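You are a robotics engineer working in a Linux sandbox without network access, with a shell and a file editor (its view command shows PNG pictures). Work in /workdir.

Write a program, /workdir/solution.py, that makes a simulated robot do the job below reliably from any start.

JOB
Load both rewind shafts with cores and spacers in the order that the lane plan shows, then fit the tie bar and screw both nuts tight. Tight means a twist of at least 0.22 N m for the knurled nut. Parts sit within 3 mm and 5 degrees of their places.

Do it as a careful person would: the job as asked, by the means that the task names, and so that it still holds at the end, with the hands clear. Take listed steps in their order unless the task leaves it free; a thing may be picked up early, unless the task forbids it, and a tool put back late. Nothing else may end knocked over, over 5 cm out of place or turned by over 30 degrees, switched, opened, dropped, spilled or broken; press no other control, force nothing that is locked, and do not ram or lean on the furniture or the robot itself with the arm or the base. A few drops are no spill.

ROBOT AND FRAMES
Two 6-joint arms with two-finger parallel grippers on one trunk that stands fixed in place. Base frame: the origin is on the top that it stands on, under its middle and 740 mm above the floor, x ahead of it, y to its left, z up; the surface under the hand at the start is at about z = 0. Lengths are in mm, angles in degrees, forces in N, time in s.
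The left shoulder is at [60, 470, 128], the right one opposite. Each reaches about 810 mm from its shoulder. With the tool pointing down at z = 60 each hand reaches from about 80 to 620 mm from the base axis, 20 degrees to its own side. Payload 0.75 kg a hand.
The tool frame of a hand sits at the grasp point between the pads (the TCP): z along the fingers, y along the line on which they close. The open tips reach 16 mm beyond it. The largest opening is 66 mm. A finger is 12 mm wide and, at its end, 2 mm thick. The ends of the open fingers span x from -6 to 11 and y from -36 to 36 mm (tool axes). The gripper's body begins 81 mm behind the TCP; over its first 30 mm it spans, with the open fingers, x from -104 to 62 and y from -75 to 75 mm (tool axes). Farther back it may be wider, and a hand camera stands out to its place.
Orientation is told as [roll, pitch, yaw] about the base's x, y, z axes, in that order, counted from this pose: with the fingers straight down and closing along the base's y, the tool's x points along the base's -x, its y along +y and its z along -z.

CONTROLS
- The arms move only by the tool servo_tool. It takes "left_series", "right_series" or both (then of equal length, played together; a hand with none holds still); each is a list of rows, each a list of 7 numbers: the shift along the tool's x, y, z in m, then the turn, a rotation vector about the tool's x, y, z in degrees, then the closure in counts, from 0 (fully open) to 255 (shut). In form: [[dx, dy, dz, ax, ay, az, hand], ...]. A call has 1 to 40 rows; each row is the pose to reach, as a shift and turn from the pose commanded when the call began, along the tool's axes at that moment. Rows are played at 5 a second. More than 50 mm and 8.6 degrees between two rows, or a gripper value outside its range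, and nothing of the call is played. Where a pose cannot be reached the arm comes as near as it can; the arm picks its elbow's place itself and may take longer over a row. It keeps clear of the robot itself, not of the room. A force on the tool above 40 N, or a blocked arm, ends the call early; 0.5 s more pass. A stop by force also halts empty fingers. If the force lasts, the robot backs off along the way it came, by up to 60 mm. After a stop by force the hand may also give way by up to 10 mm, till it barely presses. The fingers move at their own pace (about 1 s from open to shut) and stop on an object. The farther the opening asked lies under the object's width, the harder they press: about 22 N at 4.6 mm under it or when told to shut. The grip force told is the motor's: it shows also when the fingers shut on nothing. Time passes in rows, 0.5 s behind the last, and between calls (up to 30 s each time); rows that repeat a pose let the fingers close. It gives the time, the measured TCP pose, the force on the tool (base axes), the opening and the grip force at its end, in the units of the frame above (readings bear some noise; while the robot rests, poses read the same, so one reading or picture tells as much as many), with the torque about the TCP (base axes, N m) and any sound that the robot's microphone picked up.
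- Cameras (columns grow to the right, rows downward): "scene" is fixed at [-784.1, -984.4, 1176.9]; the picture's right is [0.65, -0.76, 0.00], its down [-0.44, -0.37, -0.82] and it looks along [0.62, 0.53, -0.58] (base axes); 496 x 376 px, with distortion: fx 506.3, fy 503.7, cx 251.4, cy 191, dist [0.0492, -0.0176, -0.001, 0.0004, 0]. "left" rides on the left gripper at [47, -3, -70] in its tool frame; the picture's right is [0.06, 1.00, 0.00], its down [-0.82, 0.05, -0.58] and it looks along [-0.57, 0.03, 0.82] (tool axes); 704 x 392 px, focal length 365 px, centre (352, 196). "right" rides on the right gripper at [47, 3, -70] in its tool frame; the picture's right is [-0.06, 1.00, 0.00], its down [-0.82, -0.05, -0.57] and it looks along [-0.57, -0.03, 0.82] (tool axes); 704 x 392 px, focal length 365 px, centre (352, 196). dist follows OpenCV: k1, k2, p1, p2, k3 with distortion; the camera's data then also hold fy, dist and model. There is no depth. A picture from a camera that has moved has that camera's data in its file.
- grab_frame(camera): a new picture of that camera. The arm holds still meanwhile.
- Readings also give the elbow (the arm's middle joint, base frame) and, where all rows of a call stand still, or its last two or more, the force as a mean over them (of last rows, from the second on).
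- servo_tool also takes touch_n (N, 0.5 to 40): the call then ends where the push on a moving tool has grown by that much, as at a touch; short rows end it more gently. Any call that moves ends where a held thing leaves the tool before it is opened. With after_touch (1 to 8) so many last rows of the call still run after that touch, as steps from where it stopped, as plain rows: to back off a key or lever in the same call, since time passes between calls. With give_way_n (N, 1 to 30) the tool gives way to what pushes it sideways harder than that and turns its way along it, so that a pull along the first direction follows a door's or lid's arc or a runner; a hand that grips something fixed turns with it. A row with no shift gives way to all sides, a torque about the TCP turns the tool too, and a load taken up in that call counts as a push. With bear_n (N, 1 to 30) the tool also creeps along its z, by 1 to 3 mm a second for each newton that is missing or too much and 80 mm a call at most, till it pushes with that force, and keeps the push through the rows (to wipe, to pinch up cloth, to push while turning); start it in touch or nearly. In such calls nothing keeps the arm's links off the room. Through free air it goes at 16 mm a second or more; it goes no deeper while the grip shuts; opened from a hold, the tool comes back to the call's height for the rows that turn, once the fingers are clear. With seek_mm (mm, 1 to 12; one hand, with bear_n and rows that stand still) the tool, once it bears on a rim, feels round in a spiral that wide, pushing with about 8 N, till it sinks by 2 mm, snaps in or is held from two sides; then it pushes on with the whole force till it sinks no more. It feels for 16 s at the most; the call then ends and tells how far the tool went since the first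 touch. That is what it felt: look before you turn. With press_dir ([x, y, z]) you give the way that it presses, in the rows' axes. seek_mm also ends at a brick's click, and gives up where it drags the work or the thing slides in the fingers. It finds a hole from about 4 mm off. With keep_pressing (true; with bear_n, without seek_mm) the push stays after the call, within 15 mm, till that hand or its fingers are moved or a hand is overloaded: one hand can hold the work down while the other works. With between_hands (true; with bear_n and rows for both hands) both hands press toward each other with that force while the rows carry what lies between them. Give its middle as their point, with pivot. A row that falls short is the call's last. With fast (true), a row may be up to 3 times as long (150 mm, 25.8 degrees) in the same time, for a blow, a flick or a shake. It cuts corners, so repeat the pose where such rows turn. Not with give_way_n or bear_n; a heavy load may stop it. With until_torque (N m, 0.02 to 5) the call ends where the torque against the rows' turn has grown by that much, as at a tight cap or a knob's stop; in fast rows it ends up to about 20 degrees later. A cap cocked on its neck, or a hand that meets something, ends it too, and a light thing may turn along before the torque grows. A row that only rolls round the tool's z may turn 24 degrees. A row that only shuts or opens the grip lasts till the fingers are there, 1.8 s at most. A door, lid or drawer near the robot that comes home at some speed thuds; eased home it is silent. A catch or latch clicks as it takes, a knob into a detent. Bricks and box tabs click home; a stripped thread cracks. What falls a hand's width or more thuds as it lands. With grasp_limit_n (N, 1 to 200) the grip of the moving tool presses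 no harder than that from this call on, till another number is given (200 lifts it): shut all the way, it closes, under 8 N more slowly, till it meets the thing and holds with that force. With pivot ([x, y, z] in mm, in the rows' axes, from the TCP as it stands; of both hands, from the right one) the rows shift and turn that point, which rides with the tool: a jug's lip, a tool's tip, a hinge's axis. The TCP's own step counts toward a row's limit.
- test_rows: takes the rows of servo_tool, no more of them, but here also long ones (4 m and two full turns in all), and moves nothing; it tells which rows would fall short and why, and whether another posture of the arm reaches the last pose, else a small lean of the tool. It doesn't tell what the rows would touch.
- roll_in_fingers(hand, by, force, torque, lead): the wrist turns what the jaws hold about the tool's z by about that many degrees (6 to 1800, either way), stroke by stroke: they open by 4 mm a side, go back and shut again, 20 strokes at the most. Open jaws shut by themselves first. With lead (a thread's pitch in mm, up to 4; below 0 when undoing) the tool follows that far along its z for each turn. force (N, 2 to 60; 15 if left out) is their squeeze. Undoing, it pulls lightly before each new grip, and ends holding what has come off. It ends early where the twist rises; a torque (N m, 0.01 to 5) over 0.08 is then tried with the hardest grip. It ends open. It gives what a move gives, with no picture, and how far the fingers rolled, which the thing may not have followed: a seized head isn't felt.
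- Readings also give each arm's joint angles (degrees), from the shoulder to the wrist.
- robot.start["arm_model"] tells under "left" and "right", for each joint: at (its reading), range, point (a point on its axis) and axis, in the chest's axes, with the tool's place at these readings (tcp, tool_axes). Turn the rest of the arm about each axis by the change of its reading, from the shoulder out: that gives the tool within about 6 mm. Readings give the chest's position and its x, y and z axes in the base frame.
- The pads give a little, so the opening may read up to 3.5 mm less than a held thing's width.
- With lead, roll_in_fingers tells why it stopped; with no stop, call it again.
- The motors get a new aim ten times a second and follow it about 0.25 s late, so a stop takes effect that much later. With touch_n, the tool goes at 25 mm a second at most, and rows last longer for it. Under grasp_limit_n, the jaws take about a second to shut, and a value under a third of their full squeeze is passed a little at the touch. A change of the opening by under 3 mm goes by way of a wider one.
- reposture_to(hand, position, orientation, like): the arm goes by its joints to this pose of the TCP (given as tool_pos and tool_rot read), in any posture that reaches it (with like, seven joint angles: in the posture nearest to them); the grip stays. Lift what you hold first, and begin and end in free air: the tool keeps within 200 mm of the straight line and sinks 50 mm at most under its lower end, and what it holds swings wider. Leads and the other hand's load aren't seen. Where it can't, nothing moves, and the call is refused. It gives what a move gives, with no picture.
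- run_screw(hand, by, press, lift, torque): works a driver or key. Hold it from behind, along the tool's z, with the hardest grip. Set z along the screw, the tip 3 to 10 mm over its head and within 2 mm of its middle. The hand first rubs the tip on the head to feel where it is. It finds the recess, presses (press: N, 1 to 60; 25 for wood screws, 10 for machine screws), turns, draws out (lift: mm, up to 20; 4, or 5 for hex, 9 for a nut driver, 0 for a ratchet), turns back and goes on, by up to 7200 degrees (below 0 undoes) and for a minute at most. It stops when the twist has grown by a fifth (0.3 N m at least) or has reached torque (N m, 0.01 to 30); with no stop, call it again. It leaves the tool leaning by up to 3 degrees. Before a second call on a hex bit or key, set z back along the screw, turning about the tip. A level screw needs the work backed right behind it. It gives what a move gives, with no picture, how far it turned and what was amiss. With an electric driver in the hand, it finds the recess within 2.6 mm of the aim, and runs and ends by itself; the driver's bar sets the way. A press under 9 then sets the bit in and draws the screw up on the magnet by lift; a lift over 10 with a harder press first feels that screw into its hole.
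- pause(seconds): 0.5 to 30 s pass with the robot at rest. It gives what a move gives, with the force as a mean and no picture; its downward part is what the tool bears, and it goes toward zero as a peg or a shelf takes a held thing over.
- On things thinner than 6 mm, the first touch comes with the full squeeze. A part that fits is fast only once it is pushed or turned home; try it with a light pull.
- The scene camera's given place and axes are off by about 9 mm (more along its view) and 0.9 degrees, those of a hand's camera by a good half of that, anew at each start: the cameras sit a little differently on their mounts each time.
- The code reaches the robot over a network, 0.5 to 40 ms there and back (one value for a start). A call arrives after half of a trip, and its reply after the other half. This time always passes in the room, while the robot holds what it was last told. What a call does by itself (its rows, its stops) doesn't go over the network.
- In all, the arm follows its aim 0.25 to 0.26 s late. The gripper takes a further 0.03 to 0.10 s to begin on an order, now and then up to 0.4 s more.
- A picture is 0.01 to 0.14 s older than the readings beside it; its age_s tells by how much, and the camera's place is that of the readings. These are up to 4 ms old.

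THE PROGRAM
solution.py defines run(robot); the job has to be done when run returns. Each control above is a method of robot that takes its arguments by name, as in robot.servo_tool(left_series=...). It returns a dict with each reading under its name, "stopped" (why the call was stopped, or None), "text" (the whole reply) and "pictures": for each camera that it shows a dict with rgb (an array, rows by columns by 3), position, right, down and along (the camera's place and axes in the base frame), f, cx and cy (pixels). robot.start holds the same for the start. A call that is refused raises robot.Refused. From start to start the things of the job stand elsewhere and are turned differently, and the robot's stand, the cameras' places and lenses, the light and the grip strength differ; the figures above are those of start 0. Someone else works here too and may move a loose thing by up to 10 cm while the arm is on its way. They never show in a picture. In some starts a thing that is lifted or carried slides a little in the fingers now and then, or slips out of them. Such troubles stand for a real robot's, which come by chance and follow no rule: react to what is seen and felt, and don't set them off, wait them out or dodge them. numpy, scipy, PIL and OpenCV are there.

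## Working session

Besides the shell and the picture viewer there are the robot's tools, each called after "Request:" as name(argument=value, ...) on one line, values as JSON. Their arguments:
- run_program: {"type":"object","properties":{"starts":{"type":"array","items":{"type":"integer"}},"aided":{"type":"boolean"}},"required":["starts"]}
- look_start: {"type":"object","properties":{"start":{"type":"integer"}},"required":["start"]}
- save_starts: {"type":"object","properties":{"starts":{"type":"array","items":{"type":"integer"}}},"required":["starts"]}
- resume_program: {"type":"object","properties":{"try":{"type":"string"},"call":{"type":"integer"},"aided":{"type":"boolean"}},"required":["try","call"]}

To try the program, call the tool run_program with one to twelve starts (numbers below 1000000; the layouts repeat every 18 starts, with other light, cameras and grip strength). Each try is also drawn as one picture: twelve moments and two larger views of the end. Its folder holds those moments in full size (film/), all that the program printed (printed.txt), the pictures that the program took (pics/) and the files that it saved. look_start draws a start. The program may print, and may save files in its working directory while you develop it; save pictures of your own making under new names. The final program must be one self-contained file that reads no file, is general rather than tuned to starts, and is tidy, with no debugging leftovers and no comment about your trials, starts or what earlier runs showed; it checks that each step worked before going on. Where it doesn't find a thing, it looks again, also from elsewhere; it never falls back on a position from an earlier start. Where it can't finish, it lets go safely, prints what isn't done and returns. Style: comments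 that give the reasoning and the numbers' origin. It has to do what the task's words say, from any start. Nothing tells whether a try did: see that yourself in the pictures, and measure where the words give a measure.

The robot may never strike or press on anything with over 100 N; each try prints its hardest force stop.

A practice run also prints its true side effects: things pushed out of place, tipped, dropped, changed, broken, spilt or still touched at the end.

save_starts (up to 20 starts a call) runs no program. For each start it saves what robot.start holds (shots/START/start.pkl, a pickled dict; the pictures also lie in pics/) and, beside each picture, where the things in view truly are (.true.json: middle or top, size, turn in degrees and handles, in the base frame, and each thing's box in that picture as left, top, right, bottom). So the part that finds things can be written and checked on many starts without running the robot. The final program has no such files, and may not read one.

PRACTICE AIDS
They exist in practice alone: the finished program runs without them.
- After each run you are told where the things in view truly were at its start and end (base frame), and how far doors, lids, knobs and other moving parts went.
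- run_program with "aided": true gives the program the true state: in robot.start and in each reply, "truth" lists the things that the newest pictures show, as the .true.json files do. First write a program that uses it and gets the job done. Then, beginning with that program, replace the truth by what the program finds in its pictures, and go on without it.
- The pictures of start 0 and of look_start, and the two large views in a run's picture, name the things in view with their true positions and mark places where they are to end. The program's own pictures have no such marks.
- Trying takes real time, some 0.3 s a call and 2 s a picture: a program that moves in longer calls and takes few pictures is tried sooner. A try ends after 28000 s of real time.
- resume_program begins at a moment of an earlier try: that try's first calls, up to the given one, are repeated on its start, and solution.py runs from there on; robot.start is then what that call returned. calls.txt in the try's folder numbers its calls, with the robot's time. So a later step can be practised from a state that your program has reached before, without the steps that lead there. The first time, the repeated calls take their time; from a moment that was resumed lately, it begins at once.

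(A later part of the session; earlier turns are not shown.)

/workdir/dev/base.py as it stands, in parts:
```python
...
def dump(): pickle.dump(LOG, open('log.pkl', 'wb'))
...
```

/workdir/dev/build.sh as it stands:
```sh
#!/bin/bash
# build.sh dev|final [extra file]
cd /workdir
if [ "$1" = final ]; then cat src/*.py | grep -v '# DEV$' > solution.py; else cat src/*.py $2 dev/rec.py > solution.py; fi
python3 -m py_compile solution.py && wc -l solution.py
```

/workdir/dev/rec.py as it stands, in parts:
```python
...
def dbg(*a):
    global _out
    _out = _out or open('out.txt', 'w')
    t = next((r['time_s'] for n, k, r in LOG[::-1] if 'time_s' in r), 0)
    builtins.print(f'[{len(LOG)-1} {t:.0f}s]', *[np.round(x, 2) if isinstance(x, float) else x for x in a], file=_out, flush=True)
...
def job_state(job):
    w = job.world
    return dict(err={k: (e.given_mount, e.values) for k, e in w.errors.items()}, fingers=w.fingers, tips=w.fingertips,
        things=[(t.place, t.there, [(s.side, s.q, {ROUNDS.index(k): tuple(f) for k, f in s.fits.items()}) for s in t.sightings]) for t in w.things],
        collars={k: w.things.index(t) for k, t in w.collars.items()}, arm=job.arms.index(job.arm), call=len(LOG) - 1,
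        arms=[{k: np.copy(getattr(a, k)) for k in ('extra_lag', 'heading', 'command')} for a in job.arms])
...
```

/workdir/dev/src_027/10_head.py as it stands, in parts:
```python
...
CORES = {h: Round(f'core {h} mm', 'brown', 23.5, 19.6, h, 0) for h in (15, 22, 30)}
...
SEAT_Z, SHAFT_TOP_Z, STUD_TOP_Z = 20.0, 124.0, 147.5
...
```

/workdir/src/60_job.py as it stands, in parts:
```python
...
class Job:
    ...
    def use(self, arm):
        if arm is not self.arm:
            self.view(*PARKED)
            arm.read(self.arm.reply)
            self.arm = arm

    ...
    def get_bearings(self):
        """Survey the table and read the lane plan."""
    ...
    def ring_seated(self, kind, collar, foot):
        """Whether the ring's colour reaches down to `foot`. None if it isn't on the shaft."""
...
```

Request:
run_program(starts=[100,101,102,103,104,105,106,107,108,109,110,111])

```text
start 100: the program ran to its end; ended at 924 s after 490 calls; force stops 0; side effects: none; picture: runs/028_start100/film.png
truly, at the start (base frame, mm): narrow core middle [168.0, 303.0, 8.0], turned -165.0 degrees; narrow spacer middle [75.0, -98.0, 8.0], turned -53.0 degrees; medium spacer middle [450.0, 17.0, 11.0], turned -42.0 degrees; medium core middle [425.0, 355.0, 11.0], turned 31.0 degrees; narrow core middle [248.0, 197.0, 8.0], turned 3.0 degrees; narrow spacer middle [204.0, -162.0, 8.0], turned 110.0 degrees; wide spacer middle [202.0, -28.0, 15.0], turned 68.0 degrees; wide core middle [256.0, 279.0, 15.0], turned 99.0 degrees; medium core middle [452.0, -126.0, 11.0], turned 167.0 degrees; medium spacer middle [418.0, 153.0, 11.0], turned -130.0 degrees; tie bar middle [102.0, 92.0, 6.0], turned -100.0 degrees; knurled nut middle [196.0, 77.0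, 9.0], turned 165.0 degrees; knurled nut middle [345.0, -175.0, 9.0], turned -70.0 degrees; leaflet middle [615.0, 202.0, 133.0], turned -92.0 degrees; lane plan middle [605.0, -210.0, 133.0], turned -90.0 degrees
truly, at the end (base frame, mm): narrow core middle [314.0, 88.0, 27.0], turned -163.0 degrees; narrow spacer middle [314.0, -28.0, 64.0], turned 22.0 degrees; medium spacer middle [314.0, -28.0, 112.0], turned -61.0 degrees; medium core middle [314.0, 88.0, 112.0], turned 21.0 degrees; narrow core middle [314.0, 88.0, 64.0], turned 39.0 degrees; narrow spacer middle [314.0, -28.0, 27.0], turned 101.0 degrees; wide spacer middle [314.0, 88.0, 86.0], turned 53.0 degrees; wide core middle [314.0, -28.0, 86.0], turned 79.0 degrees; medium core middle [314.0, -28.0, 46.0], turned 175.0 degrees; medium spacer middle [314.0, 88.0, 46.0], turned -149.0 degrees; tie bar middle [313.0, 30.0, 129.0], turned -90.0 degrees; knurled nut middle [314.0, 88.0, 144.0], turned 153.0 degrees; knurled nut middle [314.0, -28.0, 144.0], turned -134.0 degrees

start 101: the program ran to its end; ended at 1067 s after 564 calls; force stops 0; side effects: none; picture: runs/028_start101/film.png
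truly, at the start (base frame, mm): narrow core middle [233.0, 125.0, 8.0], turned -104.0 degrees; narrow spacer middle [502.0, -164.0, 8.0], turned -52.0 degrees; medium spacer middle [362.0, -187.0, 11.0], turned 8.0 degrees; medium core middle [512.0, 147.0, 11.0], turned -56.0 degrees; narrow core middle [515.0, 288.0, 8.0], turned 44.0 degrees; narrow spacer middle [435.0, -281.0, 8.0], turned 98.0 degrees; wide spacer middle [252.0, -281.0, 15.0], turned 84.0 degrees; wide core middle [394.0, 152.0, 15.0], turned 147.0 degrees; medium core middle [332.0, -258.0, 11.0], turned 179.0 degrees; medium spacer middle [414.0, 285.0, 11.0], turned 68.0 degrees; tie bar middle [189.0, -93.0, 6.0], turned -115.0 degrees; knurled nut middle [455.0, 8.0, 9.0], turned -44.0 degrees; knurled nut middle [380.0, -385.0, 9.0], turned 33.0 degrees; lane plan middle [666.0, -268.0, 133.0], turned -89.0 degrees; leaflet middle [663.0, 230.0, 133.0], turned -90.0 degrees
truly, at the end (base frame, mm): narrow core middle [364.0, 38.0, 27.0], turned -99.0 degrees; narrow spacer middle [364.0, -78.0, 27.0], turned -56.0 degrees; medium spacer middle [364.0, -78.0, 112.0], turned 2.0 degrees; medium core middle [364.0, 38.0, 112.0], turned -65.0 degrees; narrow core middle [364.0, 38.0, 64.0], turned 46.0 degrees; narrow spacer middle [364.0, -78.0, 64.0], turned 97.0 degrees; wide spacer middle [364.0, 38.0, 86.0], turned 94.0 degrees; wide core middle [364.0, -78.0, 86.0], turned 97.0 degrees; medium core middle [364.0, -78.0, 46.0], turned -176.0 degrees; medium spacer middle [364.0, 38.0, 46.0], turned 62.0 degrees; tie bar middle [363.0, -21.0, 129.0], turned -90.0 degrees; knurled nut middle [364.0, -78.0, 144.0], turned -176.0 degrees; knurled nut middle [364.0, 38.0, 144.0],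 turned 24.0 degrees

start 102: the program ran to its end; ended at 929 s after 491 calls; force stops 0; side effects: none; picture: runs/028_start102/film.png
truly, at the start (base frame, mm): narrow core middle [184.0, -11.0, 8.0], turned 62.0 degrees; narrow spacer middle [213.0, -479.0, 8.0], turned -95.0 degrees; medium spacer middle [124.0, -310.0, 11.0], turned -75.0 degrees; narrow core middle [378.0, 117.0, 8.0], turned -69.0 degrees; narrow spacer middle [442.0, -301.0, 8.0], turned -161.0 degrees; wide spacer middle [477.0, -149.0, 15.0], turned -109.0 degrees; wide core middle [318.0, 290.0, 15.0], turned 58.0 degrees; medium core middle [268.0, -255.0, 11.0], turned 177.0 degrees; medium spacer middle [495.0, 26.0, 11.0], turned 76.0 degrees; tie bar middle [129.0, -171.0, 6.0], turned -122.0 degrees; knurled nut middle [285.0, 21.0, 9.0], turned 17.0 degrees; knurled nut middle [475.0, -384.0, 9.0], turned 136.0 degrees; leaflet middle [667.0, 76.0, 133.0], turned -90.0 degrees
truly, at the end (base frame, mm): narrow core middle [364.0, -62.0, 27.0], turned 38.0 degrees; narrow spacer middle [364.0, -178.0, 64.0], turned -32.0 degrees; medium spacer middle [364.0, -62.0, 46.0], turned -88.0 degrees; medium core middle [364.0, -62.0, 112.0], turned 141.0 degrees; narrow core middle [364.0, -62.0, 64.0], turned -77.0 degrees; narrow spacer middle [364.0, -178.0, 27.0], turned -160.0 degrees; wide spacer middle [364.0, -62.0, 86.0], turned -8.0 degrees; wide core middle [364.0, -178.0, 86.0], turned -11.0 degrees; medium core middle [364.0, -178.0, 46.0], turned -152.0 degrees; medium spacer middle [364.0, -178.0, 112.0], turned 71.0 degrees; tie bar middle [363.0, -120.0, 129.0], turned -90.0 degrees; knurled nut middle [364.0, -62.0, 144.0], turned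 -109.0 degrees; knurled nut middle [364.0, -178.0, 144.0], turned 54.0 degrees; lane plan middle [652.0, -432.0, 133.0], turned -90.0 degrees

start 103: the program ran to its end; ended at 242 s after 126 calls; force stops 0; side effects: none; picture: runs/028_start103/film.png
truly, at the start (base frame, mm): narrow core middle [446.0, -36.0, 8.0], turned -126.0 degrees; narrow spacer middle [214.0, -166.0, 8.0], turned 124.0 degrees; medium spacer middle [361.0, -370.0, 11.0], turned -123.0 degrees; medium core middle [215.0, 291.0, 11.0], turned -13.0 degrees; narrow core middle [293.0, 278.0, 8.0], turned 105.0 degrees; narrow spacer middle [59.0, -203.0, 8.0], turned -175.0 degrees; wide spacer middle [369.0, -237.0, 15.0], turned 96.0 degrees; wide core middle [434.0, 103.0, 15.0], turned 159.0 degrees; medium core middle [445.0, -190.0, 11.0], turned -31.0 degrees; medium spacer middle [422.0, 262.0, 11.0], turned 161.0 degrees; tie bar middle [137.0, 55.0, 6.0], turned -119.0 degrees; knurled nut middle [355.0, -149.0, 9.0], turned 37.0 degrees; leaflet middle [609.0, 255.0, 133.0], turned -93.0 degrees; lane plan middle [602.0, -186.0, 133.0], turned -90.0 degrees
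truly, at the end (base frame, mm): narrow core middle [446.0, -36.0, 8.0], turned -126.0 degrees; narrow spacer middle [214.0, -166.0, 8.0], turned 124.0 degrees; medium spacer middle [361.0, -370.0, 11.0], turned -123.0 degrees; medium core middle [215.0, 291.0, 11.0], turned -13.0 degrees; narrow core middle [314.0, 88.0, 66.0], turned 84.0 degrees; narrow spacer middle [59.0, -203.0, 8.0], turned -175.0 degrees; wide spacer middle [369.0, -237.0, 15.0], turned 96.0 degrees; wide core middle [434.0, 103.0, 15.0], turned 159.0 degrees; medium core middle [445.0, -190.0, 11.0], turned -31.0 degrees; medium spacer middle [422.0, 262.0, 11.0], turned 161.0 degrees; tie bar middle [137.0, 55.0, 6.0], turned -119.0 degrees; knurled nut middle [355.0, -149.0, 9.0], turned 37.0 degrees
Stopped: the core 15 mm does not come down on its shaft. Not done: core 15 mm on shaft A, spacer 15 mm on shaft B, spacer 22 mm on shaft A, core 22 mm on shaft B, core 15 mm on shaft A, spacer 15 mm on shaft B, spacer 30 mm on shaft A, core 30 mm on shaft B, core 22 mm on shaft A, spacer 22 mm on shaft B, tie bar, nut A, nut B, last check of nut A.

start 104: the program ran to its end; ended at 942 s after 500 calls; force stops 0; side effects: none; picture: runs/028_start104/film.png
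truly, at the start (base frame, mm): narrow core middle [139.0, 140.0, 8.0], turned 90.0 degrees; narrow spacer middle [434.0, -315.0, 8.0], turned -49.0 degrees; medium spacer middle [118.0, -136.0, 11.0], turned 88.0 degrees; medium core middle [278.0, 218.0, 11.0], turned -12.0 degrees; narrow core middle [356.0, 226.0, 8.0], turned 82.0 degrees; narrow spacer middle [327.0, -342.0, 8.0], turned 160.0 degrees; wide spacer middle [485.0, 34.0, 15.0], turned 119.0 degrees; wide core middle [164.0, 288.0, 15.0], turned 84.0 degrees; medium core middle [101.0, 37.0, 11.0], turned -65.0 degrees; medium spacer middle [464.0, -92.0, 11.0], turned 163.0 degrees; tie bar middle [246.0, 10.0, 6.0], turned 83.0 degrees; knurled nut middle [377.0, 312.0, 9.0], turned -134.0 degrees; knurled nut middle [362.0, -165.0, 9.0], turned 13.0 degrees; leaflet middle [651.0, 235.0, 133.0], turned -94.0 degrees; lane plan middle [637.0, -262.0, 133.0], turned -95.0 degrees
truly, at the end (base frame, mm): narrow core middle [364.0, 88.0, 27.0], turned 111.0 degrees; narrow spacer middle [364.0, -28.0, 64.0], turned -30.0 degrees; medium spacer middle [364.0, 88.0, 46.0], turned 121.0 degrees; medium core middle [364.0, -28.0, 46.0], turned -18.0 degrees; narrow core middle [364.0, 88.0, 64.0], turned 72.0 degrees; narrow spacer middle [364.0, -28.0, 27.0], turned -171.0 degrees; wide spacer middle [364.0, 88.0, 87.0], turned 125.0 degrees; wide core middle [364.0, -28.0, 86.0], turned 85.0 degrees; medium core middle [364.0, 88.0, 112.0], turned -125.0 degrees; medium spacer middle [364.0, -28.0, 112.0], turned -142.0 degrees; tie bar middle [363.0, 31.0, 129.0], turned 90.0 degrees; knurled nut middle [364.0, 88.0, 144.0], turned 156.0 degrees; knurled nut middle [364.0, -28.0, 144.0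], turned -56.0 degrees

start 105: the program ran to its end; ended at 1001 s after 538 calls; force stops 0; side effects: none; picture: runs/028_start105/film.png
truly, at the start (base frame, mm): narrow core middle [154.0, 125.0, 8.0], turned 28.0 degrees; narrow spacer middle [153.0, -223.0, 8.0], turned 131.0 degrees; medium spacer middle [447.0, -435.0, 11.0], turned 179.0 degrees; medium core middle [274.0, 106.0, 11.0], turned -21.0 degrees; narrow core middle [309.0, 284.0, 8.0], turned -30.0 degrees; narrow spacer middle [276.0, -484.0, 8.0], turned -47.0 degrees; wide spacer middle [423.0, -314.0, 15.0], turned -34.0 degrees; wide core middle [424.0, -151.0, 15.0], turned 156.0 degrees; medium core middle [229.0, -347.0, 11.0], turned 100.0 degrees; medium spacer middle [137.0, 249.0, 11.0], turned -164.0 degrees; tie bar middle [159.0, -68.0, 6.0], turned -57.0 degrees; knurled nut middle [239.0, 226.0, 9.0], turned -165.0 degrees; knurled nut middle [309.0, -322.0, 9.0], turned -67.0 degrees; lane plan middle [613.0, -297.0, 133.0], turned -90.0 degrees; leaflet middle [576.0, 250.0, 133.0], turned -84.0 degrees
truly, at the end (base frame, mm): narrow core middle [314.0, -12.0, 27.0], turned 45.0 degrees; narrow spacer middle [314.0, -128.0, 27.0], turned 115.0 degrees; medium spacer middle [314.0, -12.0, 46.0], turned -159.0 degrees; medium core middle [314.0, -12.0, 112.0], turned -37.0 degrees; narrow core middle [314.0, -12.0, 64.0], turned -65.0 degrees; narrow spacer middle [314.0, -128.0, 64.0], turned 9.0 degrees; wide spacer middle [314.0, -12.0, 86.0], turned -9.0 degrees; wide core middle [314.0, -128.0, 86.0], turned 170.0 degrees; medium core middle [314.0, -128.0, 46.0], turned 115.0 degrees; medium spacer middle [314.0, -128.0, 112.0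], turned 161.0 degrees; tie bar middle [313.0, -71.0, 129.0], turned -90.0 degrees; knurled nut middle [314.0, -128.0, 144.0], turned 89.0 degrees; knurled nut middle [314.0, -12.0, 144.0], turned -113.0 degrees

start 106: the program ran to its end; ended at 969 s after 509 calls; force stops 0; side effects: none; picture: runs/028_start106/film.png
truly, at the start (base frame, mm): narrow core middle [343.0, 239.0, 8.0], turned -55.0 degrees; narrow spacer middle [321.0, -242.0, 8.0], turned -87.0 degrees; medium spacer middle [387.0, -333.0, 11.0], turned 174.0 degrees; medium core middle [261.0, 153.0, 11.0], turned 2.0 degrees; narrow core middle [513.0, 147.0, 8.0], turned 30.0 degrees; narrow spacer middle [380.0, -414.0, 8.0], turned 41.0 degrees; wide spacer middle [155.0, -343.0, 15.0], turned 69.0 degrees; wide core middle [208.0, 14.0, 15.0], turned 126.0 degrees; medium core middle [488.0, -80.0, 11.0], turned 86.0 degrees; medium spacer middle [418.0, 105.0, 11.0], turned 75.0 degrees; tie bar middle [160.0, -128.0, 6.0], turned -103.0 degrees; knurled nut middle [522.0, 48.0, 9.0], turned -95.0 degrees; knurled nut middle [303.0, -387.0, 9.0], turned 167.0 degrees; lane plan middle [618.0, -347.0, 133.0], turned -91.0 degrees; leaflet middle [669.0, 186.0, 133.0], turned -91.0 degrees
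truly, at the end (base frame, mm): narrow core middle [364.0, -12.0, 64.0], turned -75.0 degrees; narrow spacer middle [364.0, -128.0, 64.0], turned -144.0 degrees; medium spacer middle [364.0, -12.0, 46.0], turned -153.0 degrees; medium core middle [364.0, -12.0, 112.0], turned 3.0 degrees; narrow core middle [364.0, -12.0, 27.0], turned 7.0 degrees; narrow spacer middle [364.0, -128.0, 27.0], turned 50.0 degrees; wide spacer middle [364.0, -12.0, 86.0], turned -49.0 degrees; wide core middle [364.0, -128.0, 86.0], turned 100.0 degrees; medium core middle [364.0, -128.0, 46.0], turned 101.0 degrees; medium spacer middle [364.0, -128.0, 112.0], turned 45.0 degrees; tie bar middle [363.0, -71.0, 129.0], turned -90.0 degrees; knurled nut middle [364.0, -128.0, 144.0], turned 154.0 degrees; knurled nut middle [364.0, -12.0, 144.0], turned 129.0 degrees; lane plan middle [618.0, -347.0, 133.0], turned -91.0 degrees

start 107: the program ran to its end; ended at 952 s after 485 calls; force stops 0; side effects: none; picture: runs/028_start107/film.png
truly, at the start (base frame, mm): narrow core middle [122.0, 119.0, 8.0], turned 107.0 degrees; narrow spacer middle [359.0, -330.0, 8.0], turned -55.0 degrees; medium spacer middle [94.0, -76.0, 11.0], turned -57.0 degrees; medium core middle [291.0, 372.0, 11.0], turned 74.0 degrees; narrow core middle [424.0, -11.0, 8.0], turned 62.0 degrees; narrow spacer middle [190.0, -182.0, 8.0], turned 167.0 degrees; wide spacer middle [328.0, -150.0, 15.0], turned -156.0 degrees; wide core middle [218.0, 254.0, 15.0], turned -5.0 degrees; medium core middle [436.0, -114.0, 11.0], turned -78.0 degrees; medium spacer middle [344.0, 201.0, 11.0], turned -146.0 degrees; tie bar middle [204.0, 81.0, 6.0], turned 86.0 degrees; knurled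 nut middle [144.0, 229.0, 9.0], turned -27.0 degrees; knurled nut middle [406.0, -234.0, 9.0], turned 50.0 degrees; leaflet middle [578.0, 280.0, 133.0], turned -82.0 degrees; lane plan middle [611.0, -214.0, 133.0], turned -91.0 degrees
truly, at the end (base frame, mm): narrow core middle [314.0, 88.0, 27.0], turned 132.0 degrees; narrow spacer middle [314.0, -28.0, 64.0], turned -24.0 degrees; medium spacer middle [314.0, -28.0, 112.0], turned -2.0 degrees; medium core middle [314.0, 88.0, 112.0], turned 39.0 degrees; narrow core middle [314.0, 88.0, 64.0], turned 57.0 degrees; narrow spacer middle [314.0, -28.0, 27.0], turned 156.0 degrees; wide spacer middle [314.0, 88.0, 86.0], turned -146.0 degrees; wide core middle [314.0, -28.0, 86.0], turned 168.0 degrees; medium spacer middle [314.0, 88.0, 46.0], turned -134.0 degrees; tie bar middle [313.0, 30.0, 129.0], turned 90.0 degrees; knurled nut middle [314.0, 88.0, 144.0], turned -85.0 degrees; knurled nut middle [314.0, -28.0, 144.0], turned 9.0 degrees; leaflet middle [578.0, 280.0, 133.0], turned -82.0 degrees

start 108: the program ran to its end; ended at 992 s after 524 calls; force stops 0; side effects: none; picture: runs/028_start108/film.png
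truly, at the start (base frame, mm): narrow core middle [250.0, 264.0, 8.0], turned -79.0 degrees; narrow spacer middle [281.0, -30.0, 8.0], turned 132.0 degrees; medium spacer middle [279.0, -164.0, 11.0], turned -82.0 degrees; medium core middle [407.0, 259.0, 11.0], turned 80.0 degrees; narrow core middle [125.0, 123.0, 8.0], turned 129.0 degrees; narrow spacer middle [503.0, -9.0, 8.0], turned 95.0 degrees; wide spacer middle [315.0, -354.0, 15.0], turned 66.0 degrees; wide core middle [383.0, 159.0, 15.0], turned 114.0 degrees; medium core middle [235.0, -266.0, 11.0], turned 131.0 degrees; medium spacer middle [494.0, 123.0, 11.0], turned -104.0 degrees; tie bar middle [162.0, -95.0, 6.0], turned -126.0 degrees; knurled nut middle [276.0, 102.0, 9.0], turned 149.0 degrees; knurled nut middle [415.0, -228.0, 9.0], turned -171.0 degrees
truly, at the end (base frame, mm): narrow core middle [364.0, 38.0, 64.0], turned -103.0 degrees; narrow spacer middle [364.0, -78.0, 27.0], turned 5.0 degrees; medium spacer middle [364.0, -78.0, 112.0], turned -114.0 degrees; medium core middle [364.0, 38.0, 112.0], turned 54.0 degrees; narrow core middle [364.0, 38.0, 27.0], turned 155.0 degrees; narrow spacer middle [364.0, -78.0, 64.0], turned 100.0 degrees; wide spacer middle [364.0, 38.0, 86.0], turned 103.0 degrees; wide core middle [364.0, -78.0, 86.0], turned 63.0 degrees; medium core middle [364.0, -78.0, 46.0], turned 130.0 degrees; medium spacer middle [364.0, 38.0, 46.0], turned -120.0 degrees; tie bar middle [363.0, -21.0, 129.0], turned -90.0 degrees; knurled nut middle [364.0, 38.0, 144.0], turned 21.0 degrees; knurled nut middle [364.0, -78.0, 144.0], turned 127.0 degrees

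start 109: the program ran to its end; ended at 1067 s after 577 calls; force stops 0; side effects: none; picture: runs/028_start109/film.png
truly, at the start (base frame, mm): narrow core middle [114.0, 124.0, 8.0], turned 27.0 degrees; medium spacer middle [403.0, -211.0, 11.0], turned -114.0 degrees; medium core middle [426.0, 314.0, 11.0], turned -30.0 degrees; narrow core middle [512.0, -85.0, 8.0], turned -84.0 degrees; narrow spacer middle [169.0, -289.0, 8.0], turned 157.0 degrees; wide spacer middle [534.0, 50.0, 15.0], turned -144.0 degrees; wide core middle [111.0, -48.0, 15.0], turned 80.0 degrees; medium core middle [482.0, -368.0, 11.0], turned 89.0 degrees; medium spacer middle [475.0, 159.0, 11.0], turned -35.0 degrees; tie bar middle [245.0, 23.0, 6.0], turned 94.0 degrees; knurled nut middle [267.0, 282.0, 9.0], turned -42.0 degrees; knurled nut middle [251.0, -304.0, 9.0], turned 80.0 degrees; leaflet middle [643.0, 317.0, 133.0], turned -93.0 degrees
truly, at the end (base frame, mm): narrow core middle [364.0, 38.0, 27.0], turned 55.0 degrees; narrow spacer middle [364.0, -78.0, 27.0], turned -171.0 degrees; medium spacer middle [364.0, -78.0, 112.0], turned -103.0 degrees; medium core middle [364.0, 38.0, 112.0], turned -44.0 degrees; narrow core middle [364.0, 38.0, 64.0], turned -70.0 degrees; narrow spacer middle [364.0, -78.0, 64.0], turned 135.0 degrees; wide spacer middle [364.0, 38.0, 86.0], turned -155.0 degrees; wide core middle [364.0, -78.0, 86.0], turned 102.0 degrees; medium core middle [364.0, -78.0, 46.0], turned 104.0 degrees; medium spacer middle [364.0, 38.0, 46.0], turned -37.0 degrees; tie bar middle [363.0, -21.0, 129.0], turned 90.0 degrees; knurled nut middle [364.0, 38.0, 144.0], turned -127.0 degrees; knurled nut middle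 [364.0, -78.0, 144.0], turned 20.0 degrees

start 110: the program ran to its end; ended at 961 s after 527 calls; force stops 0; side effects: none; picture: runs/028_start110/film.png
truly, at the start (base frame, mm): narrow spacer middle [249.0, -170.0, 8.0], turned -165.0 degrees; medium spacer middle [285.0, -388.0, 11.0], turned 67.0 degrees; medium core middle [59.0, 139.0, 11.0], turned 17.0 degrees; narrow core middle [246.0, -33.0, 8.0], turned -164.0 degrees; narrow spacer middle [360.0, -239.0, 8.0], turned -64.0 degrees; wide spacer middle [466.0, -214.0, 15.0], turned 58.0 degrees; wide core middle [231.0, 58.0, 15.0], turned -149.0 degrees; medium core middle [420.0, -391.0, 11.0], turned -73.0 degrees; medium spacer middle [457.0, 324.0, 11.0], turned 112.0 degrees; tie bar middle [492.0, 96.0, 6.0], turned 104.0 degrees; knurled nut middle [301.0, 191.0, 9.0], turned -117.0 degrees; knurled nut middle [531.0, -78.0, 9.0], turned 65.0 degrees; leaflet middle [663.0, 230.0, 133.0], turned -90.0 degrees
truly, at the end (base frame, mm): narrow core middle [364.0, 38.0, 64.0], turned -22.0 degrees; narrow spacer middle [364.0, -78.0, 27.0], turned -178.0 degrees; medium spacer middle [364.0, -78.0, 112.0], turned 96.0 degrees; medium core middle [364.0, 38.0, 112.0], turned 42.0 degrees; narrow core middle [364.0, 38.0, 27.0], turned -131.0 degrees; narrow spacer middle [364.0, -78.0, 64.0], turned -50.0 degrees; wide spacer middle [364.0, 38.0, 86.0], turned 83.0 degrees; wide core middle [364.0, -78.0, 86.0], turned -170.0 degrees; medium core middle [364.0, -78.0, 46.0], turned -66.0 degrees; medium spacer middle [364.0, 38.0, 46.0], turned 98.0 degrees; tie bar middle [363.0, -19.0, 129.0], turned 90.0 degrees; knurled nut middle [364.0, 38.0, 144.0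], turned 107.0 degrees; knurled nut middle [364.0, -78.0, 144.0], turned 3.0 degrees

start 111: the program ran to its end; ended at 1071 s after 578 calls; force stops 0; side effects: none; picture: runs/028_start111/film.png
truly, at the start (base frame, mm): narrow core middle [207.0, 48.0, 8.0], turned 141.0 degrees; narrow spacer middle [357.0, -357.0, 8.0], turned -98.0 degrees; medium spacer middle [156.0, -71.0, 11.0], turned 137.0 degrees; medium core middle [85.0, 324.0, 11.0], turned -151.0 degrees; narrow core middle [391.0, 160.0, 8.0], turned 30.0 degrees; narrow spacer middle [508.0, -308.0, 8.0], turned 97.0 degrees; wide spacer middle [408.0, -205.0, 15.0], turned 37.0 degrees; wide core middle [372.0, 274.0, 15.0], turned 59.0 degrees; medium core middle [450.0, -10.0, 11.0], turned -87.0 degrees; medium spacer middle [459.0, 313.0, 11.0], turned 128.0 degrees; tie bar middle [263.0, -250.0, 6.0], turned 161.0 degrees; knurled nut middle [299.0, 286.0, 9.0], turned -128.0 degrees; knurled nut middle [464.0, 58.0, 9.0], turned -105.0 degrees; leaflet middle [632.0, 210.0, 133.0], turned -90.0 degrees
truly, at the end (base frame, mm): narrow core middle [364.0, 38.0, 27.0], turned 155.0 degrees; narrow spacer middle [364.0, -78.0, 27.0], turned -64.0 degrees; medium spacer middle [364.0, -78.0, 112.0], turned 113.0 degrees; medium core middle [364.0, -78.0, 46.0], turned -161.0 degrees; narrow core middle [364.0, 38.0, 64.0], turned 21.0 degrees; narrow spacer middle [364.0, -78.0, 64.0], turned 102.0 degrees; wide spacer middle [364.0, 38.0, 86.0], turned 57.0 degrees; wide core middle [364.0, -78.0, 86.0], turned 34.0 degrees; medium core middle [364.0, 38.0, 112.0], turned -26.0 degrees; medium spacer middle [364.0, 38.0, 46.0], turned 116.0 degrees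; tie bar middle [363.0, -21.0, 129.0], turned -90.0 degrees; knurled nut middle [364.0, 38.0, 144.0], turned 136.0 degrees; knurled nut middle [364.0, -78.0, 144.0], turned 133.0 degrees
```

View /workdir/runs/028_start103/film.png

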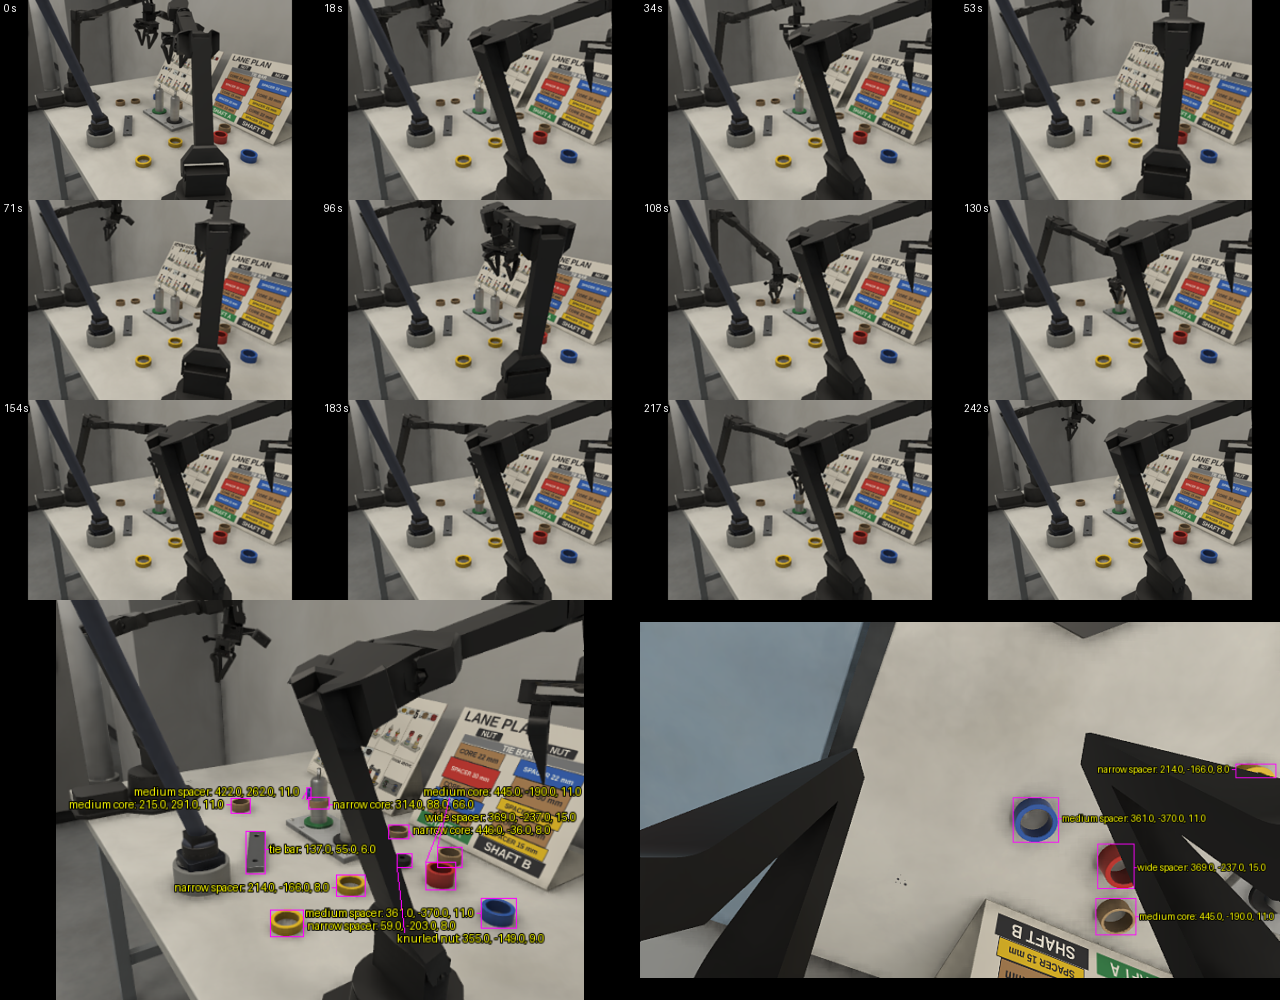

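```bash
cd /workdir && cp solution.py dev/final_028.py && ls runs/028_start103 runs/028_start103/pics && sed -n 50,130p runs/028_start103/calls.txt | cut -c1-200; cat dev/show.py; cat dev/rec.py
```

```text
runs/028_start103:
calls.txt
film
film.png
pics
printed.txt
solution.py

runs/028_start103/pics:
000_left.json
000_left.png
000_right.json
000_right.png
000_scene.json
000_scene.png
005_left.json
005_left.png
008_left.json
008_left.png
010_left.json
010_left.png
013_left.json
013_left.png
015_left.json
015_left.png
018_left.json
018_left.png
020_left.json
020_left.png
023_left.json
023_left.png
025_left.json
025_left.png
028_left.json
028_left.png
030_left.json
030_left.png
033_left.json
033_left.png
037_right.json
037_right.png
039_right.json
039_right.png
042_right.json
042_right.png
044_right.json
044_right.png
046_right.json
046_right.png
049_right.json
049_right.png
051_right.json
051_right.png
054_right.json
054_right.png
056_right.json
056_right.png
059_right.json
059_right.png
061_right.json
061_right.png
064_right.json
064_right.png
067_right.json
067_right.png
074_left.json
074_left.png
081_left.json
081_left.png
088_left.json
088_left.png
090_left.json
090_left.png
095_left.json
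095_left.png
104_left.json
104_left.png
113_left.json
113_left.png
121_left.json
121_left.png
130_left.json
130_left.png
138_left.json
138_left.png
146_left.json
146_left.png
154_left.json
154_left.png
50 78.3 s servo_tool
51 78.4 s grab_frame
52 89.7 s servo_tool
53 89.7 s grab_frame
54 96.1 s test_rows
55 99.5 s servo_tool
56 102.3 s servo_tool
57 104.8 s servo_tool
58 104.8 s grab_frame
59 106.6 s servo_tool
60 108.1 s servo_tool
61 111.3 s servo_tool
62 114.9 s servo_tool
63 114.9 s grab_frame
64 117.4 s servo_tool
65 118.8 s servo_tool
66 120.1 s servo_tool
67 121.5 s servo_tool
68 122.8 s servo_tool
69 122.8 s grab_frame
70 126.9 s servo_tool
71 126.9 s grab_frame
72 129.9 s servo_tool
73 131.9 s servo_tool
74 134.8 s servo_tool
75 134.9 s grab_frame
76 138.1 s servo_tool
77 139.6 s servo_tool
78 141.7 s servo_tool
79 144.3 s servo_tool
80 146.4 s servo_tool
81 149.6 s servo_tool
82 149.6 s grab_frame
83 152.6 s servo_tool
84 154.1 s servo_tool
85 156.3 s servo_tool
86 158.8 s servo_tool
87 161.3 s servo_tool
88 164.5 s servo_tool
89 164.6 s grab_frame
90 167.5 s servo_tool
91 169.0 s servo_tool
92 170.9 s servo_tool
93 173.5 s servo_tool
94 175.6 s servo_tool
95 178.8 s servo_tool
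96 178.8 s grab_frame
97 181.8 s servo_tool
98 183.4 s servo_tool
99 185.5 s servo_tool
100 188.2 s servo_tool
101 190.4 s servo_tool
102 193.5 s servo_tool
103 193.6 s grab_frame
104 196.4 s servo_tool
105 198.0 s servo_tool
106 199.9 s servo_tool
107 202.5 s servo_tool
108 204.6 s servo_tool
109 207.8 s servo_tool
110 207.8 s grab_frame
111 210.6 s servo_tool
112 212.1 s servo_tool
113 214.2 s servo_tool
114 216.8 s servo_tool
115 218.9 s servo_tool
116 222.1 s servo_tool
117 222.1 s grab_frame
118 225.2 s servo_tool
119 226.7 s servo_tool
120 228.9 s servo_tool
121 231.4 s servo_tool
122 233.5 s servo_tool
123 236.8 s servo_tool
124 236.8 s grab_frame
125 239.1 s servo_tool
126 242.3 s servo_tool
#!/usr/bin/env python3
"""show.py cols scale run:call,call ... -> pics/out.png"""
import sys, pickle, cv2, numpy as np
cols, sc = int(sys.argv[1]), float(sys.argv[2]); ims=[]
for a in sys.argv[3:]:
    run, calls = a.split(':'); L=pickle.load(open(f'/workdir/runs/{run}/log.pkl','rb'))
    for c in calls.split(','):
        for cam,p in L[int(c)][2]['pictures'].items():
            im=cv2.resize(p['rgb'][...,::-1],None,fx=sc,fy=sc,interpolation=cv2.INTER_CUBIC if sc>1 else cv2.INTER_AREA).copy()
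            cv2.putText(im,f'{run}:{c} {cam}',(3,12),0,0.45,(0,255,255),1); ims.append(im)
h=max(i.shape[0] for i in ims); w=max(i.shape[1] for i in ims)
ims=[np.pad(i,((0,h-i.shape[0]+2),(0,w-i.shape[1]+2),(0,0))) for i in ims]
while len(ims)%cols: ims.append(np.zeros_like(ims[0]))
cv2.imwrite('/workdir/pics/out.png',np.vstack([np.hstack(ims[i:i+cols]) for i in range(0,len(ims),cols)]))


# ---- development recorder ----
import pickle, contextlib, traceback, time, sys, builtins
LOG = []
class Rec:
    def __init__(s, robot): s.r = robot; s.start = robot.start; s.Refused = robot.Refused; LOG.append(('start', {}, robot.start))
    def __getattr__(s, n):
        f = getattr(s.r, n)
        def g(**k):
            r = f(**k); LOG.append((n, k, r)); return r
        return g
np.set_printoptions(precision=2, suppress=True, linewidth=200)
_out = None
def dbg(*a):
    global _out
    _out = _out or open('out.txt', 'w')
    t = next((r['time_s'] for n, k, r in LOG[::-1] if 'time_s' in r), 0)
    builtins.print(f'[{len(LOG)-1} {t:.0f}s]', *[np.round(x, 2) if isinstance(x, float) else x for x in a], file=_out, flush=True)
_run = run
def run(robot):
    t0 = time.time(); c0 = time.process_time()
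    try: _run(Rec(robot))
    except BaseException:
        dbg(traceback.format_exc()); raise
    finally:
        pickle.dump(LOG, open('log.pkl', 'wb')); dbg('real', time.time() - t0, 'cpu', time.process_time() - c0)
def job_state(job):
    w = job.world
    return dict(err={k: (e.given_mount, e.values) for k, e in w.errors.items()}, fingers=w.fingers, tips=w.fingertips,
        things=[(t.place, t.there, [(s.side, s.q, {ROUNDS.index(k): tuple(f) for k, f in s.fits.items()}) for s in t.sightings]) for t in w.things],
        collars={k: w.things.index(t) for k, t in w.collars.items()}, arm=job.arms.index(job.arm), call=len(LOG) - 1,
        arms=[{k: np.copy(getattr(a, k)) for k in ('extra_lag', 'heading', 'command')} for a in job.arms])
def restore(job, S):
    w = job.world; w.errors = {k: ArmErrors(k, *m, v) for k, (m, v) in S['err'].items()}; w.fingers = S['fingers']; w.fingertips = S['tips']; w.things = []
    for place, there, ss in S['things']:
        t = Thing(); w.things.append(t)
        for side, q, fits in ss: t.add(Sighting(side, q, {ROUNDS[k]: Fit(*f) for k, f in fits.items()}), place)
        t.there = there
    w.collars = {k: w.things[i] for k, i in S['collars'].items()}; job.arm = job.arms[S['arm']]
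    for a, d in zip(job.arms, S['arms']): a.__dict__.update(d)
```

```bash
cd /workdir && python3 - <<'E'
import cv2, numpy as np
ims=[cv2.imread(f'runs/028_start103/pics/{n}_left.png') for n in ('088','090','095','154')]
cv2.imwrite('pics/out.png',np.vstack([np.hstack(ims[:2]),np.hstack(ims[2:])]))
E
```

```text
(no output)
```

View /workdir/pics/out.png

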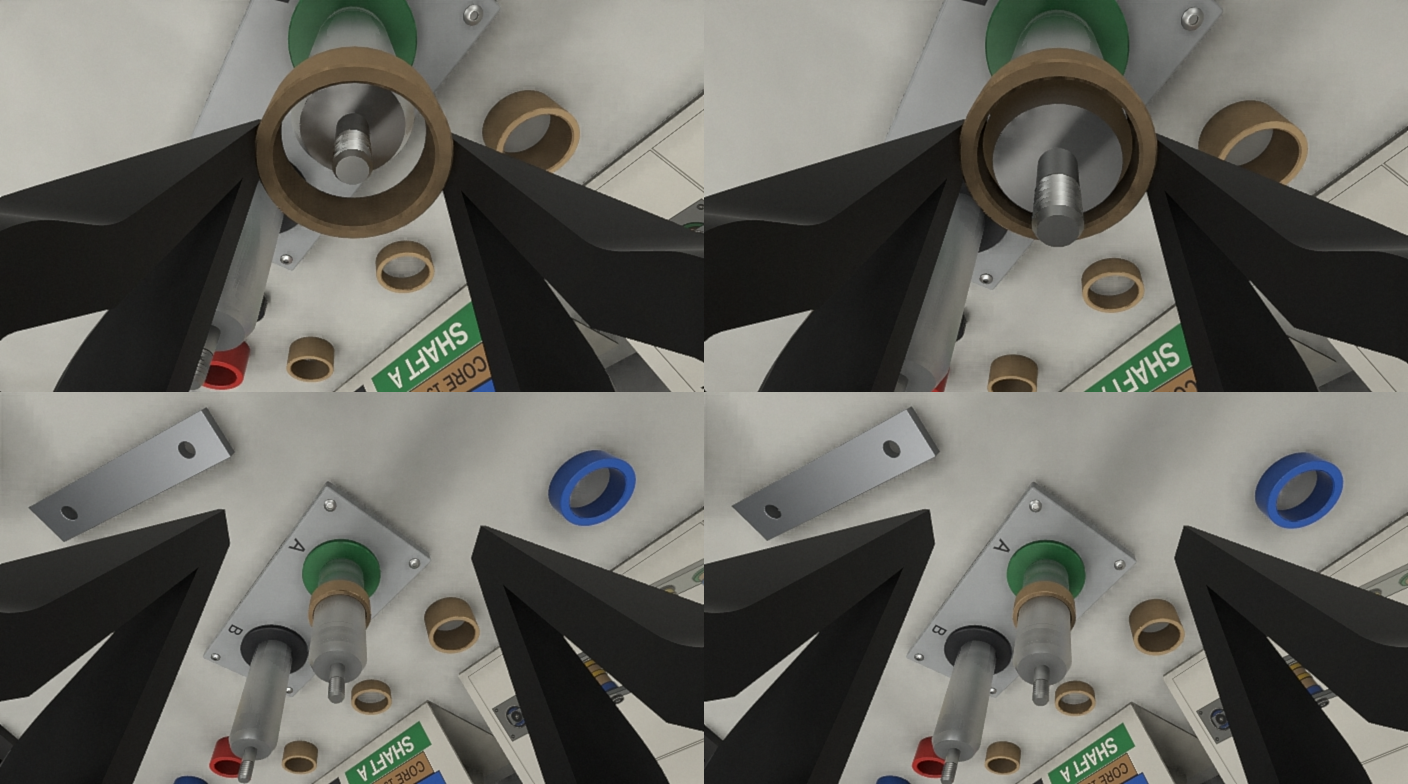

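```bash
cd /workdir && cat > solution.py <<'E'
import numpy as np
def run(robot):
    s=robot.start
    print({k:v for k,v in s.items() if k.startswith('left')})
    r=robot.grab_frame(camera='left')
    print([t for t in r['truth'] if 'core' in t['name'] and t['centre'][2]>25])
E
```

```text
(no output)
```

Request:
resume_program(try="028_start103", call=72, aided=true)

```text
start 103: the program ran to its end; ended at 130 s after 1 calls; force stops 0; side effects: rw core2 is still touched; picture: runs/029_start103/film.png
truly, at the start (base frame, mm): narrow core middle [446.0, -36.0, 8.0], turned -126.0 degrees; narrow spacer middle [214.0, -166.0, 8.0], turned 124.0 degrees; medium spacer middle [361.0, -370.0, 11.0], turned -123.0 degrees; medium core middle [215.0, 291.0, 11.0], turned -13.0 degrees; narrow core middle [293.0, 278.0, 8.0], turned 105.0 degrees; narrow spacer middle [59.0, -203.0, 8.0], turned -175.0 degrees; wide spacer middle [369.0, -237.0, 15.0], turned 96.0 degrees; wide core middle [434.0, 103.0, 15.0], turned 159.0 degrees; medium core middle [445.0, -190.0, 11.0], turned -31.0 degrees; medium spacer middle [422.0, 262.0, 11.0], turned 161.0 degrees; tie bar middle [137.0, 55.0, 6.0], turned -119.0 degrees; knurled nut middle [355.0, -149.0, 9.0], turned 37.0 degrees; leaflet middle [609.0, 255.0, 133.0], turned -93.0 degrees; lane plan middle [602.0, -186.0, 133.0], turned -90.0 degrees
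truly, at the end (base frame, mm): narrow core middle [446.0, -36.0, 8.0], turned -126.0 degrees; narrow spacer middle [214.0, -166.0, 8.0], turned 124.0 degrees; medium spacer middle [361.0, -370.0, 11.0], turned -123.0 degrees; medium core middle [215.0, 291.0, 11.0], turned -13.0 degrees; narrow core middle [314.0, 88.0, 66.0], turned 84.0 degrees; narrow spacer middle [59.0, -203.0, 8.0], turned -175.0 degrees; wide spacer middle [369.0, -237.0, 15.0], turned 96.0 degrees; wide core middle [434.0, 103.0, 15.0], turned 159.0 degrees; medium core middle [445.0, -190.0, 11.0], turned -31.0 degrees; tie bar middle [137.0, 55.0, 6.0], turned -119.0 degrees; knurled nut middle [355.0, -149.0, 9.0], turned 37.0 degrees; leaflet middle [609.0, 255.0, 133.0], turned -93.0 degrees; lane plan middle [602.0, -186.0, 133.0], turned -90.0 degrees
{'left_tool_pos': [311.0, 82.2, 81.2], 'left_tool_rot': [-4.6, -2.5, -54.8], 'left_force': [3.5, -4.8, 4.8], 'left_moment': [0.17, 0.05, -0.05], 'left_finger_gap': 46.1, 'left_grip_force': 6.1, 'left_joint angles': [55.1, 22.7, 0.0, 87.1, 5.0, 67.8, -1.7], 'left_elbow': [158.1, 329.9, 381.8], "left joints allow a turn about the tool's z of": [170.0, -170.0]}
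[{'name': 'narrow core', 'centre': [314.0, 88.0, 66.0], 'size': [47.0, 47.0, 15.0], 'yaw': 84.0, 'tilt': 4, 'foot_top_z': [57.0, 76.0]}]
```

Request:
resume_program(try="028_start103", call=74, aided=true)

```text
start 103: the program ran to its end; ended at 135 s after 1 calls; force stops 0; side effects: none; picture: runs/030_start103/film.png
truly, at the start (base frame, mm): narrow core middle [446.0, -36.0, 8.0], turned -126.0 degrees; narrow spacer middle [214.0, -166.0, 8.0], turned 124.0 degrees; medium spacer middle [361.0, -370.0, 11.0], turned -123.0 degrees; medium core middle [215.0, 291.0, 11.0], turned -13.0 degrees; narrow core middle [293.0, 278.0, 8.0], turned 105.0 degrees; narrow spacer middle [59.0, -203.0, 8.0], turned -175.0 degrees; wide spacer middle [369.0, -237.0, 15.0], turned 96.0 degrees; wide core middle [434.0, 103.0, 15.0], turned 159.0 degrees; medium core middle [445.0, -190.0, 11.0], turned -31.0 degrees; medium spacer middle [422.0, 262.0, 11.0], turned 161.0 degrees; tie bar middle [137.0, 55.0, 6.0], turned -119.0 degrees; knurled nut middle [355.0, -149.0, 9.0], turned 37.0 degrees; leaflet middle [609.0, 255.0, 133.0], turned -93.0 degrees; lane plan middle [602.0, -186.0, 133.0], turned -90.0 degrees
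truly, at the end (base frame, mm): narrow core middle [446.0, -36.0, 8.0], turned -126.0 degrees; narrow spacer middle [214.0, -166.0, 8.0], turned 124.0 degrees; medium spacer middle [361.0, -370.0, 11.0], turned -123.0 degrees; medium core middle [215.0, 291.0, 11.0], turned -13.0 degrees; narrow core middle [314.0, 88.0, 66.0], turned 84.0 degrees; narrow spacer middle [59.0, -203.0, 8.0], turned -175.0 degrees; wide spacer middle [369.0, -237.0, 15.0], turned 96.0 degrees; wide core middle [434.0, 103.0, 15.0], turned 159.0 degrees; medium core middle [445.0, -190.0, 11.0], turned -31.0 degrees; medium spacer middle [422.0, 262.0, 11.0], turned 161.0 degrees; tie bar middle [137.0, 55.0, 6.0], turned -119.0 degrees; knurled nut middle [355.0, -149.0, 9.0], turned 37.0 degrees; leaflet middle [609.0, 255.0, 133.0], turned -93.0 degrees
{'left_tool_pos': [237.5, 191.6, 214.0], 'left_tool_rot': [-4.8, -1.6, -52.2], 'left_force': [4.0, -6.5, 2.6], 'left_moment': [0.14, 0.16, -0.05], 'left_finger_gap': 65.9, 'left_grip_force': 0.1, 'left_joint angles': [54.6, -6.7, 0.0, 100.5, 4.8, 84.5, 1.9], 'left_elbow': [74.1, 449.9, 432.8], "left joints allow a turn about the tool's z of": [170.0, -170.0]}
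[{'name': 'narrow core', 'centre': [314.0, 88.0, 66.0], 'size': [47.0, 47.0, 15.0], 'yaw': 84.0, 'tilt': 4, 'foot_top_z': [57.0, 76.0]}]
```

Request:
resume_program(try="028_start103", call=70, aided=true)

```text
start 103: the program ran to its end; ended at 127 s after 1 calls; force stops 0; side effects: rw core2 is still touched; picture: runs/031_start103/film.png
truly, at the start (base frame, mm): narrow core middle [446.0, -36.0, 8.0], turned -126.0 degrees; narrow spacer middle [214.0, -166.0, 8.0], turned 124.0 degrees; medium spacer middle [361.0, -370.0, 11.0], turned -123.0 degrees; medium core middle [215.0, 291.0, 11.0], turned -13.0 degrees; narrow core middle [293.0, 278.0, 8.0], turned 105.0 degrees; narrow spacer middle [59.0, -203.0, 8.0], turned -175.0 degrees; wide spacer middle [369.0, -237.0, 15.0], turned 96.0 degrees; wide core middle [434.0, 103.0, 15.0], turned 159.0 degrees; medium core middle [445.0, -190.0, 11.0], turned -31.0 degrees; medium spacer middle [422.0, 262.0, 11.0], turned 161.0 degrees; tie bar middle [137.0, 55.0, 6.0], turned -119.0 degrees; knurled nut middle [355.0, -149.0, 9.0], turned 37.0 degrees; leaflet middle [609.0, 255.0, 133.0], turned -93.0 degrees; lane plan middle [602.0, -186.0, 133.0], turned -90.0 degrees
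truly, at the end (base frame, mm): narrow core middle [446.0, -36.0, 8.0], turned -126.0 degrees; narrow spacer middle [214.0, -166.0, 8.0], turned 124.0 degrees; medium spacer middle [361.0, -370.0, 11.0], turned -123.0 degrees; medium core middle [215.0, 291.0, 11.0], turned -13.0 degrees; narrow core middle [314.0, 88.0, 117.0], turned 85.0 degrees; narrow spacer middle [59.0, -203.0, 8.0], turned -175.0 degrees; wide spacer middle [369.0, -237.0, 15.0], turned 96.0 degrees; wide core middle [434.0, 103.0, 15.0], turned 159.0 degrees; medium core middle [445.0, -190.0, 11.0], turned -31.0 degrees; medium spacer middle [422.0, 262.0, 11.0], turned 161.0 degrees; tie bar middle [137.0, 55.0, 6.0], turned -119.0 degrees; knurled nut middle [355.0, -149.0, 9.0], turned 37.0 degrees; leaflet middle [609.0, 255.0, 133.0], turned -93.0 degrees; lane plan middle [602.0, -186.0, 133.0], turned -90.0 degrees
{'left_tool_pos': [310.2, 82.5, 131.6], 'left_tool_rot': [-4.8, -1.5, -55.4], 'left_force': [3.8, -4.4, 4.1], 'left_moment': [0.09, 0.1, -0.04], 'left_finger_gap': 46.1, 'left_grip_force': 6.1, 'left_joint angles': [55.1, 20.6, 0.0, 80.4, 4.9, 77.6, -1.4], 'left_elbow': [152.1, 337.9, 387.8], "left joints allow a turn about the tool's z of": [170.0, -170.0]}
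[{'name': 'narrow core', 'centre': [314.0, 88.0, 117.0], 'size': [47.0, 47.0, 15.0], 'yaw': 85.0, 'tilt': 5, 'foot_top_z': [107.0, 127.0]}]
```

```bash
cd /workdir && ls dev && cat dev/f1.py | head -80; cat > dev/e1.py <<'E'


def run(robot):
    job = Job(robot)
    job.arm = job.arms[0]
    job.get_bearings()
    job.use(job.arms[0])
    dbg(job.ring_seated(CORES[15], job.world.collars['A'], SEAT_Z))
    pickle.dump(job_state(job), open('state0.pkl', 'wb'))
E
dev/build.sh dev dev/e1.py
```

```text
_extra.py
b1.py
b2.py
b3.py
base.py
build.sh
cal1.pkl
cal1.py
cal2.pkl
cal2.py
cal3.pkl
cal3.py
cal4.py
cal5.py
calerr.py
cover.py
dims.py
dims2.py
dims3.py
ev.sh
f1.py
final_024.py
final_028.py
fing.py
fr.py
fr2.py
fr3.py
fr4.py
fr5.py
ghosts.py
kin.py
lint.py
load.py
m.py
mkset.py
mont.py
ortho.py
plot.py
rec.py
resume.py
show.py
slides.py
src_016
src_018
src_020
src_022
src_024
src_026
src_027
sub.py
t1.py
t10.py
t11.py
t12.py
t13.py
t14.py
t15.py
t16.py
t17.py
t18.py
t19.py
t2.py
t20.py
t21.py
t22.py
t23.py
t24.py
t25.py
t3.py
t4.py
t5.py
t6.py
t7.py
t8.py
t9.py
vis.py

# fault injection: some rings are let go off-centre over their shaft
_slide = Job.slide_on; _done = set(); _rng = np.random.default_rng()
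def _bad_slide(self, collar, lowest, yaw):
    key = (id(collar), lowest, self.arm.holding)
    if key in _done or (lowest < 100 and _rng.uniform() < 0.6): return _slide(self, collar, lowest, yaw)
    _done.add(key); off = turn(Z, _rng.uniform(0, 360)) @ X * _rng.uniform(3, 11); z = _rng.uniform(130, 160)
    self.line_up(yaw, at_height(collar.place, z) + off, 2)
    dbg('INJECT', off, z); self.arm.release(); raise Slipped('test')
Job.slide_on = _bad_slide
_high = Job.ring_seated
def _h(self, kind, collar, foot):
    r = _high(self, kind, collar, foot); dbg('HIGH', r, [(t['name'], t['centre'], t['tilt']) for t in LOG[-1][2].get('truth', []) if 'centre' in t and norm(t['centre'][:2] - collar.place) < 60 and (t['centre'][2] > foot or t['tilt'] > 4)]); return r
Job.ring_seated = _h
1539 solution.py
```

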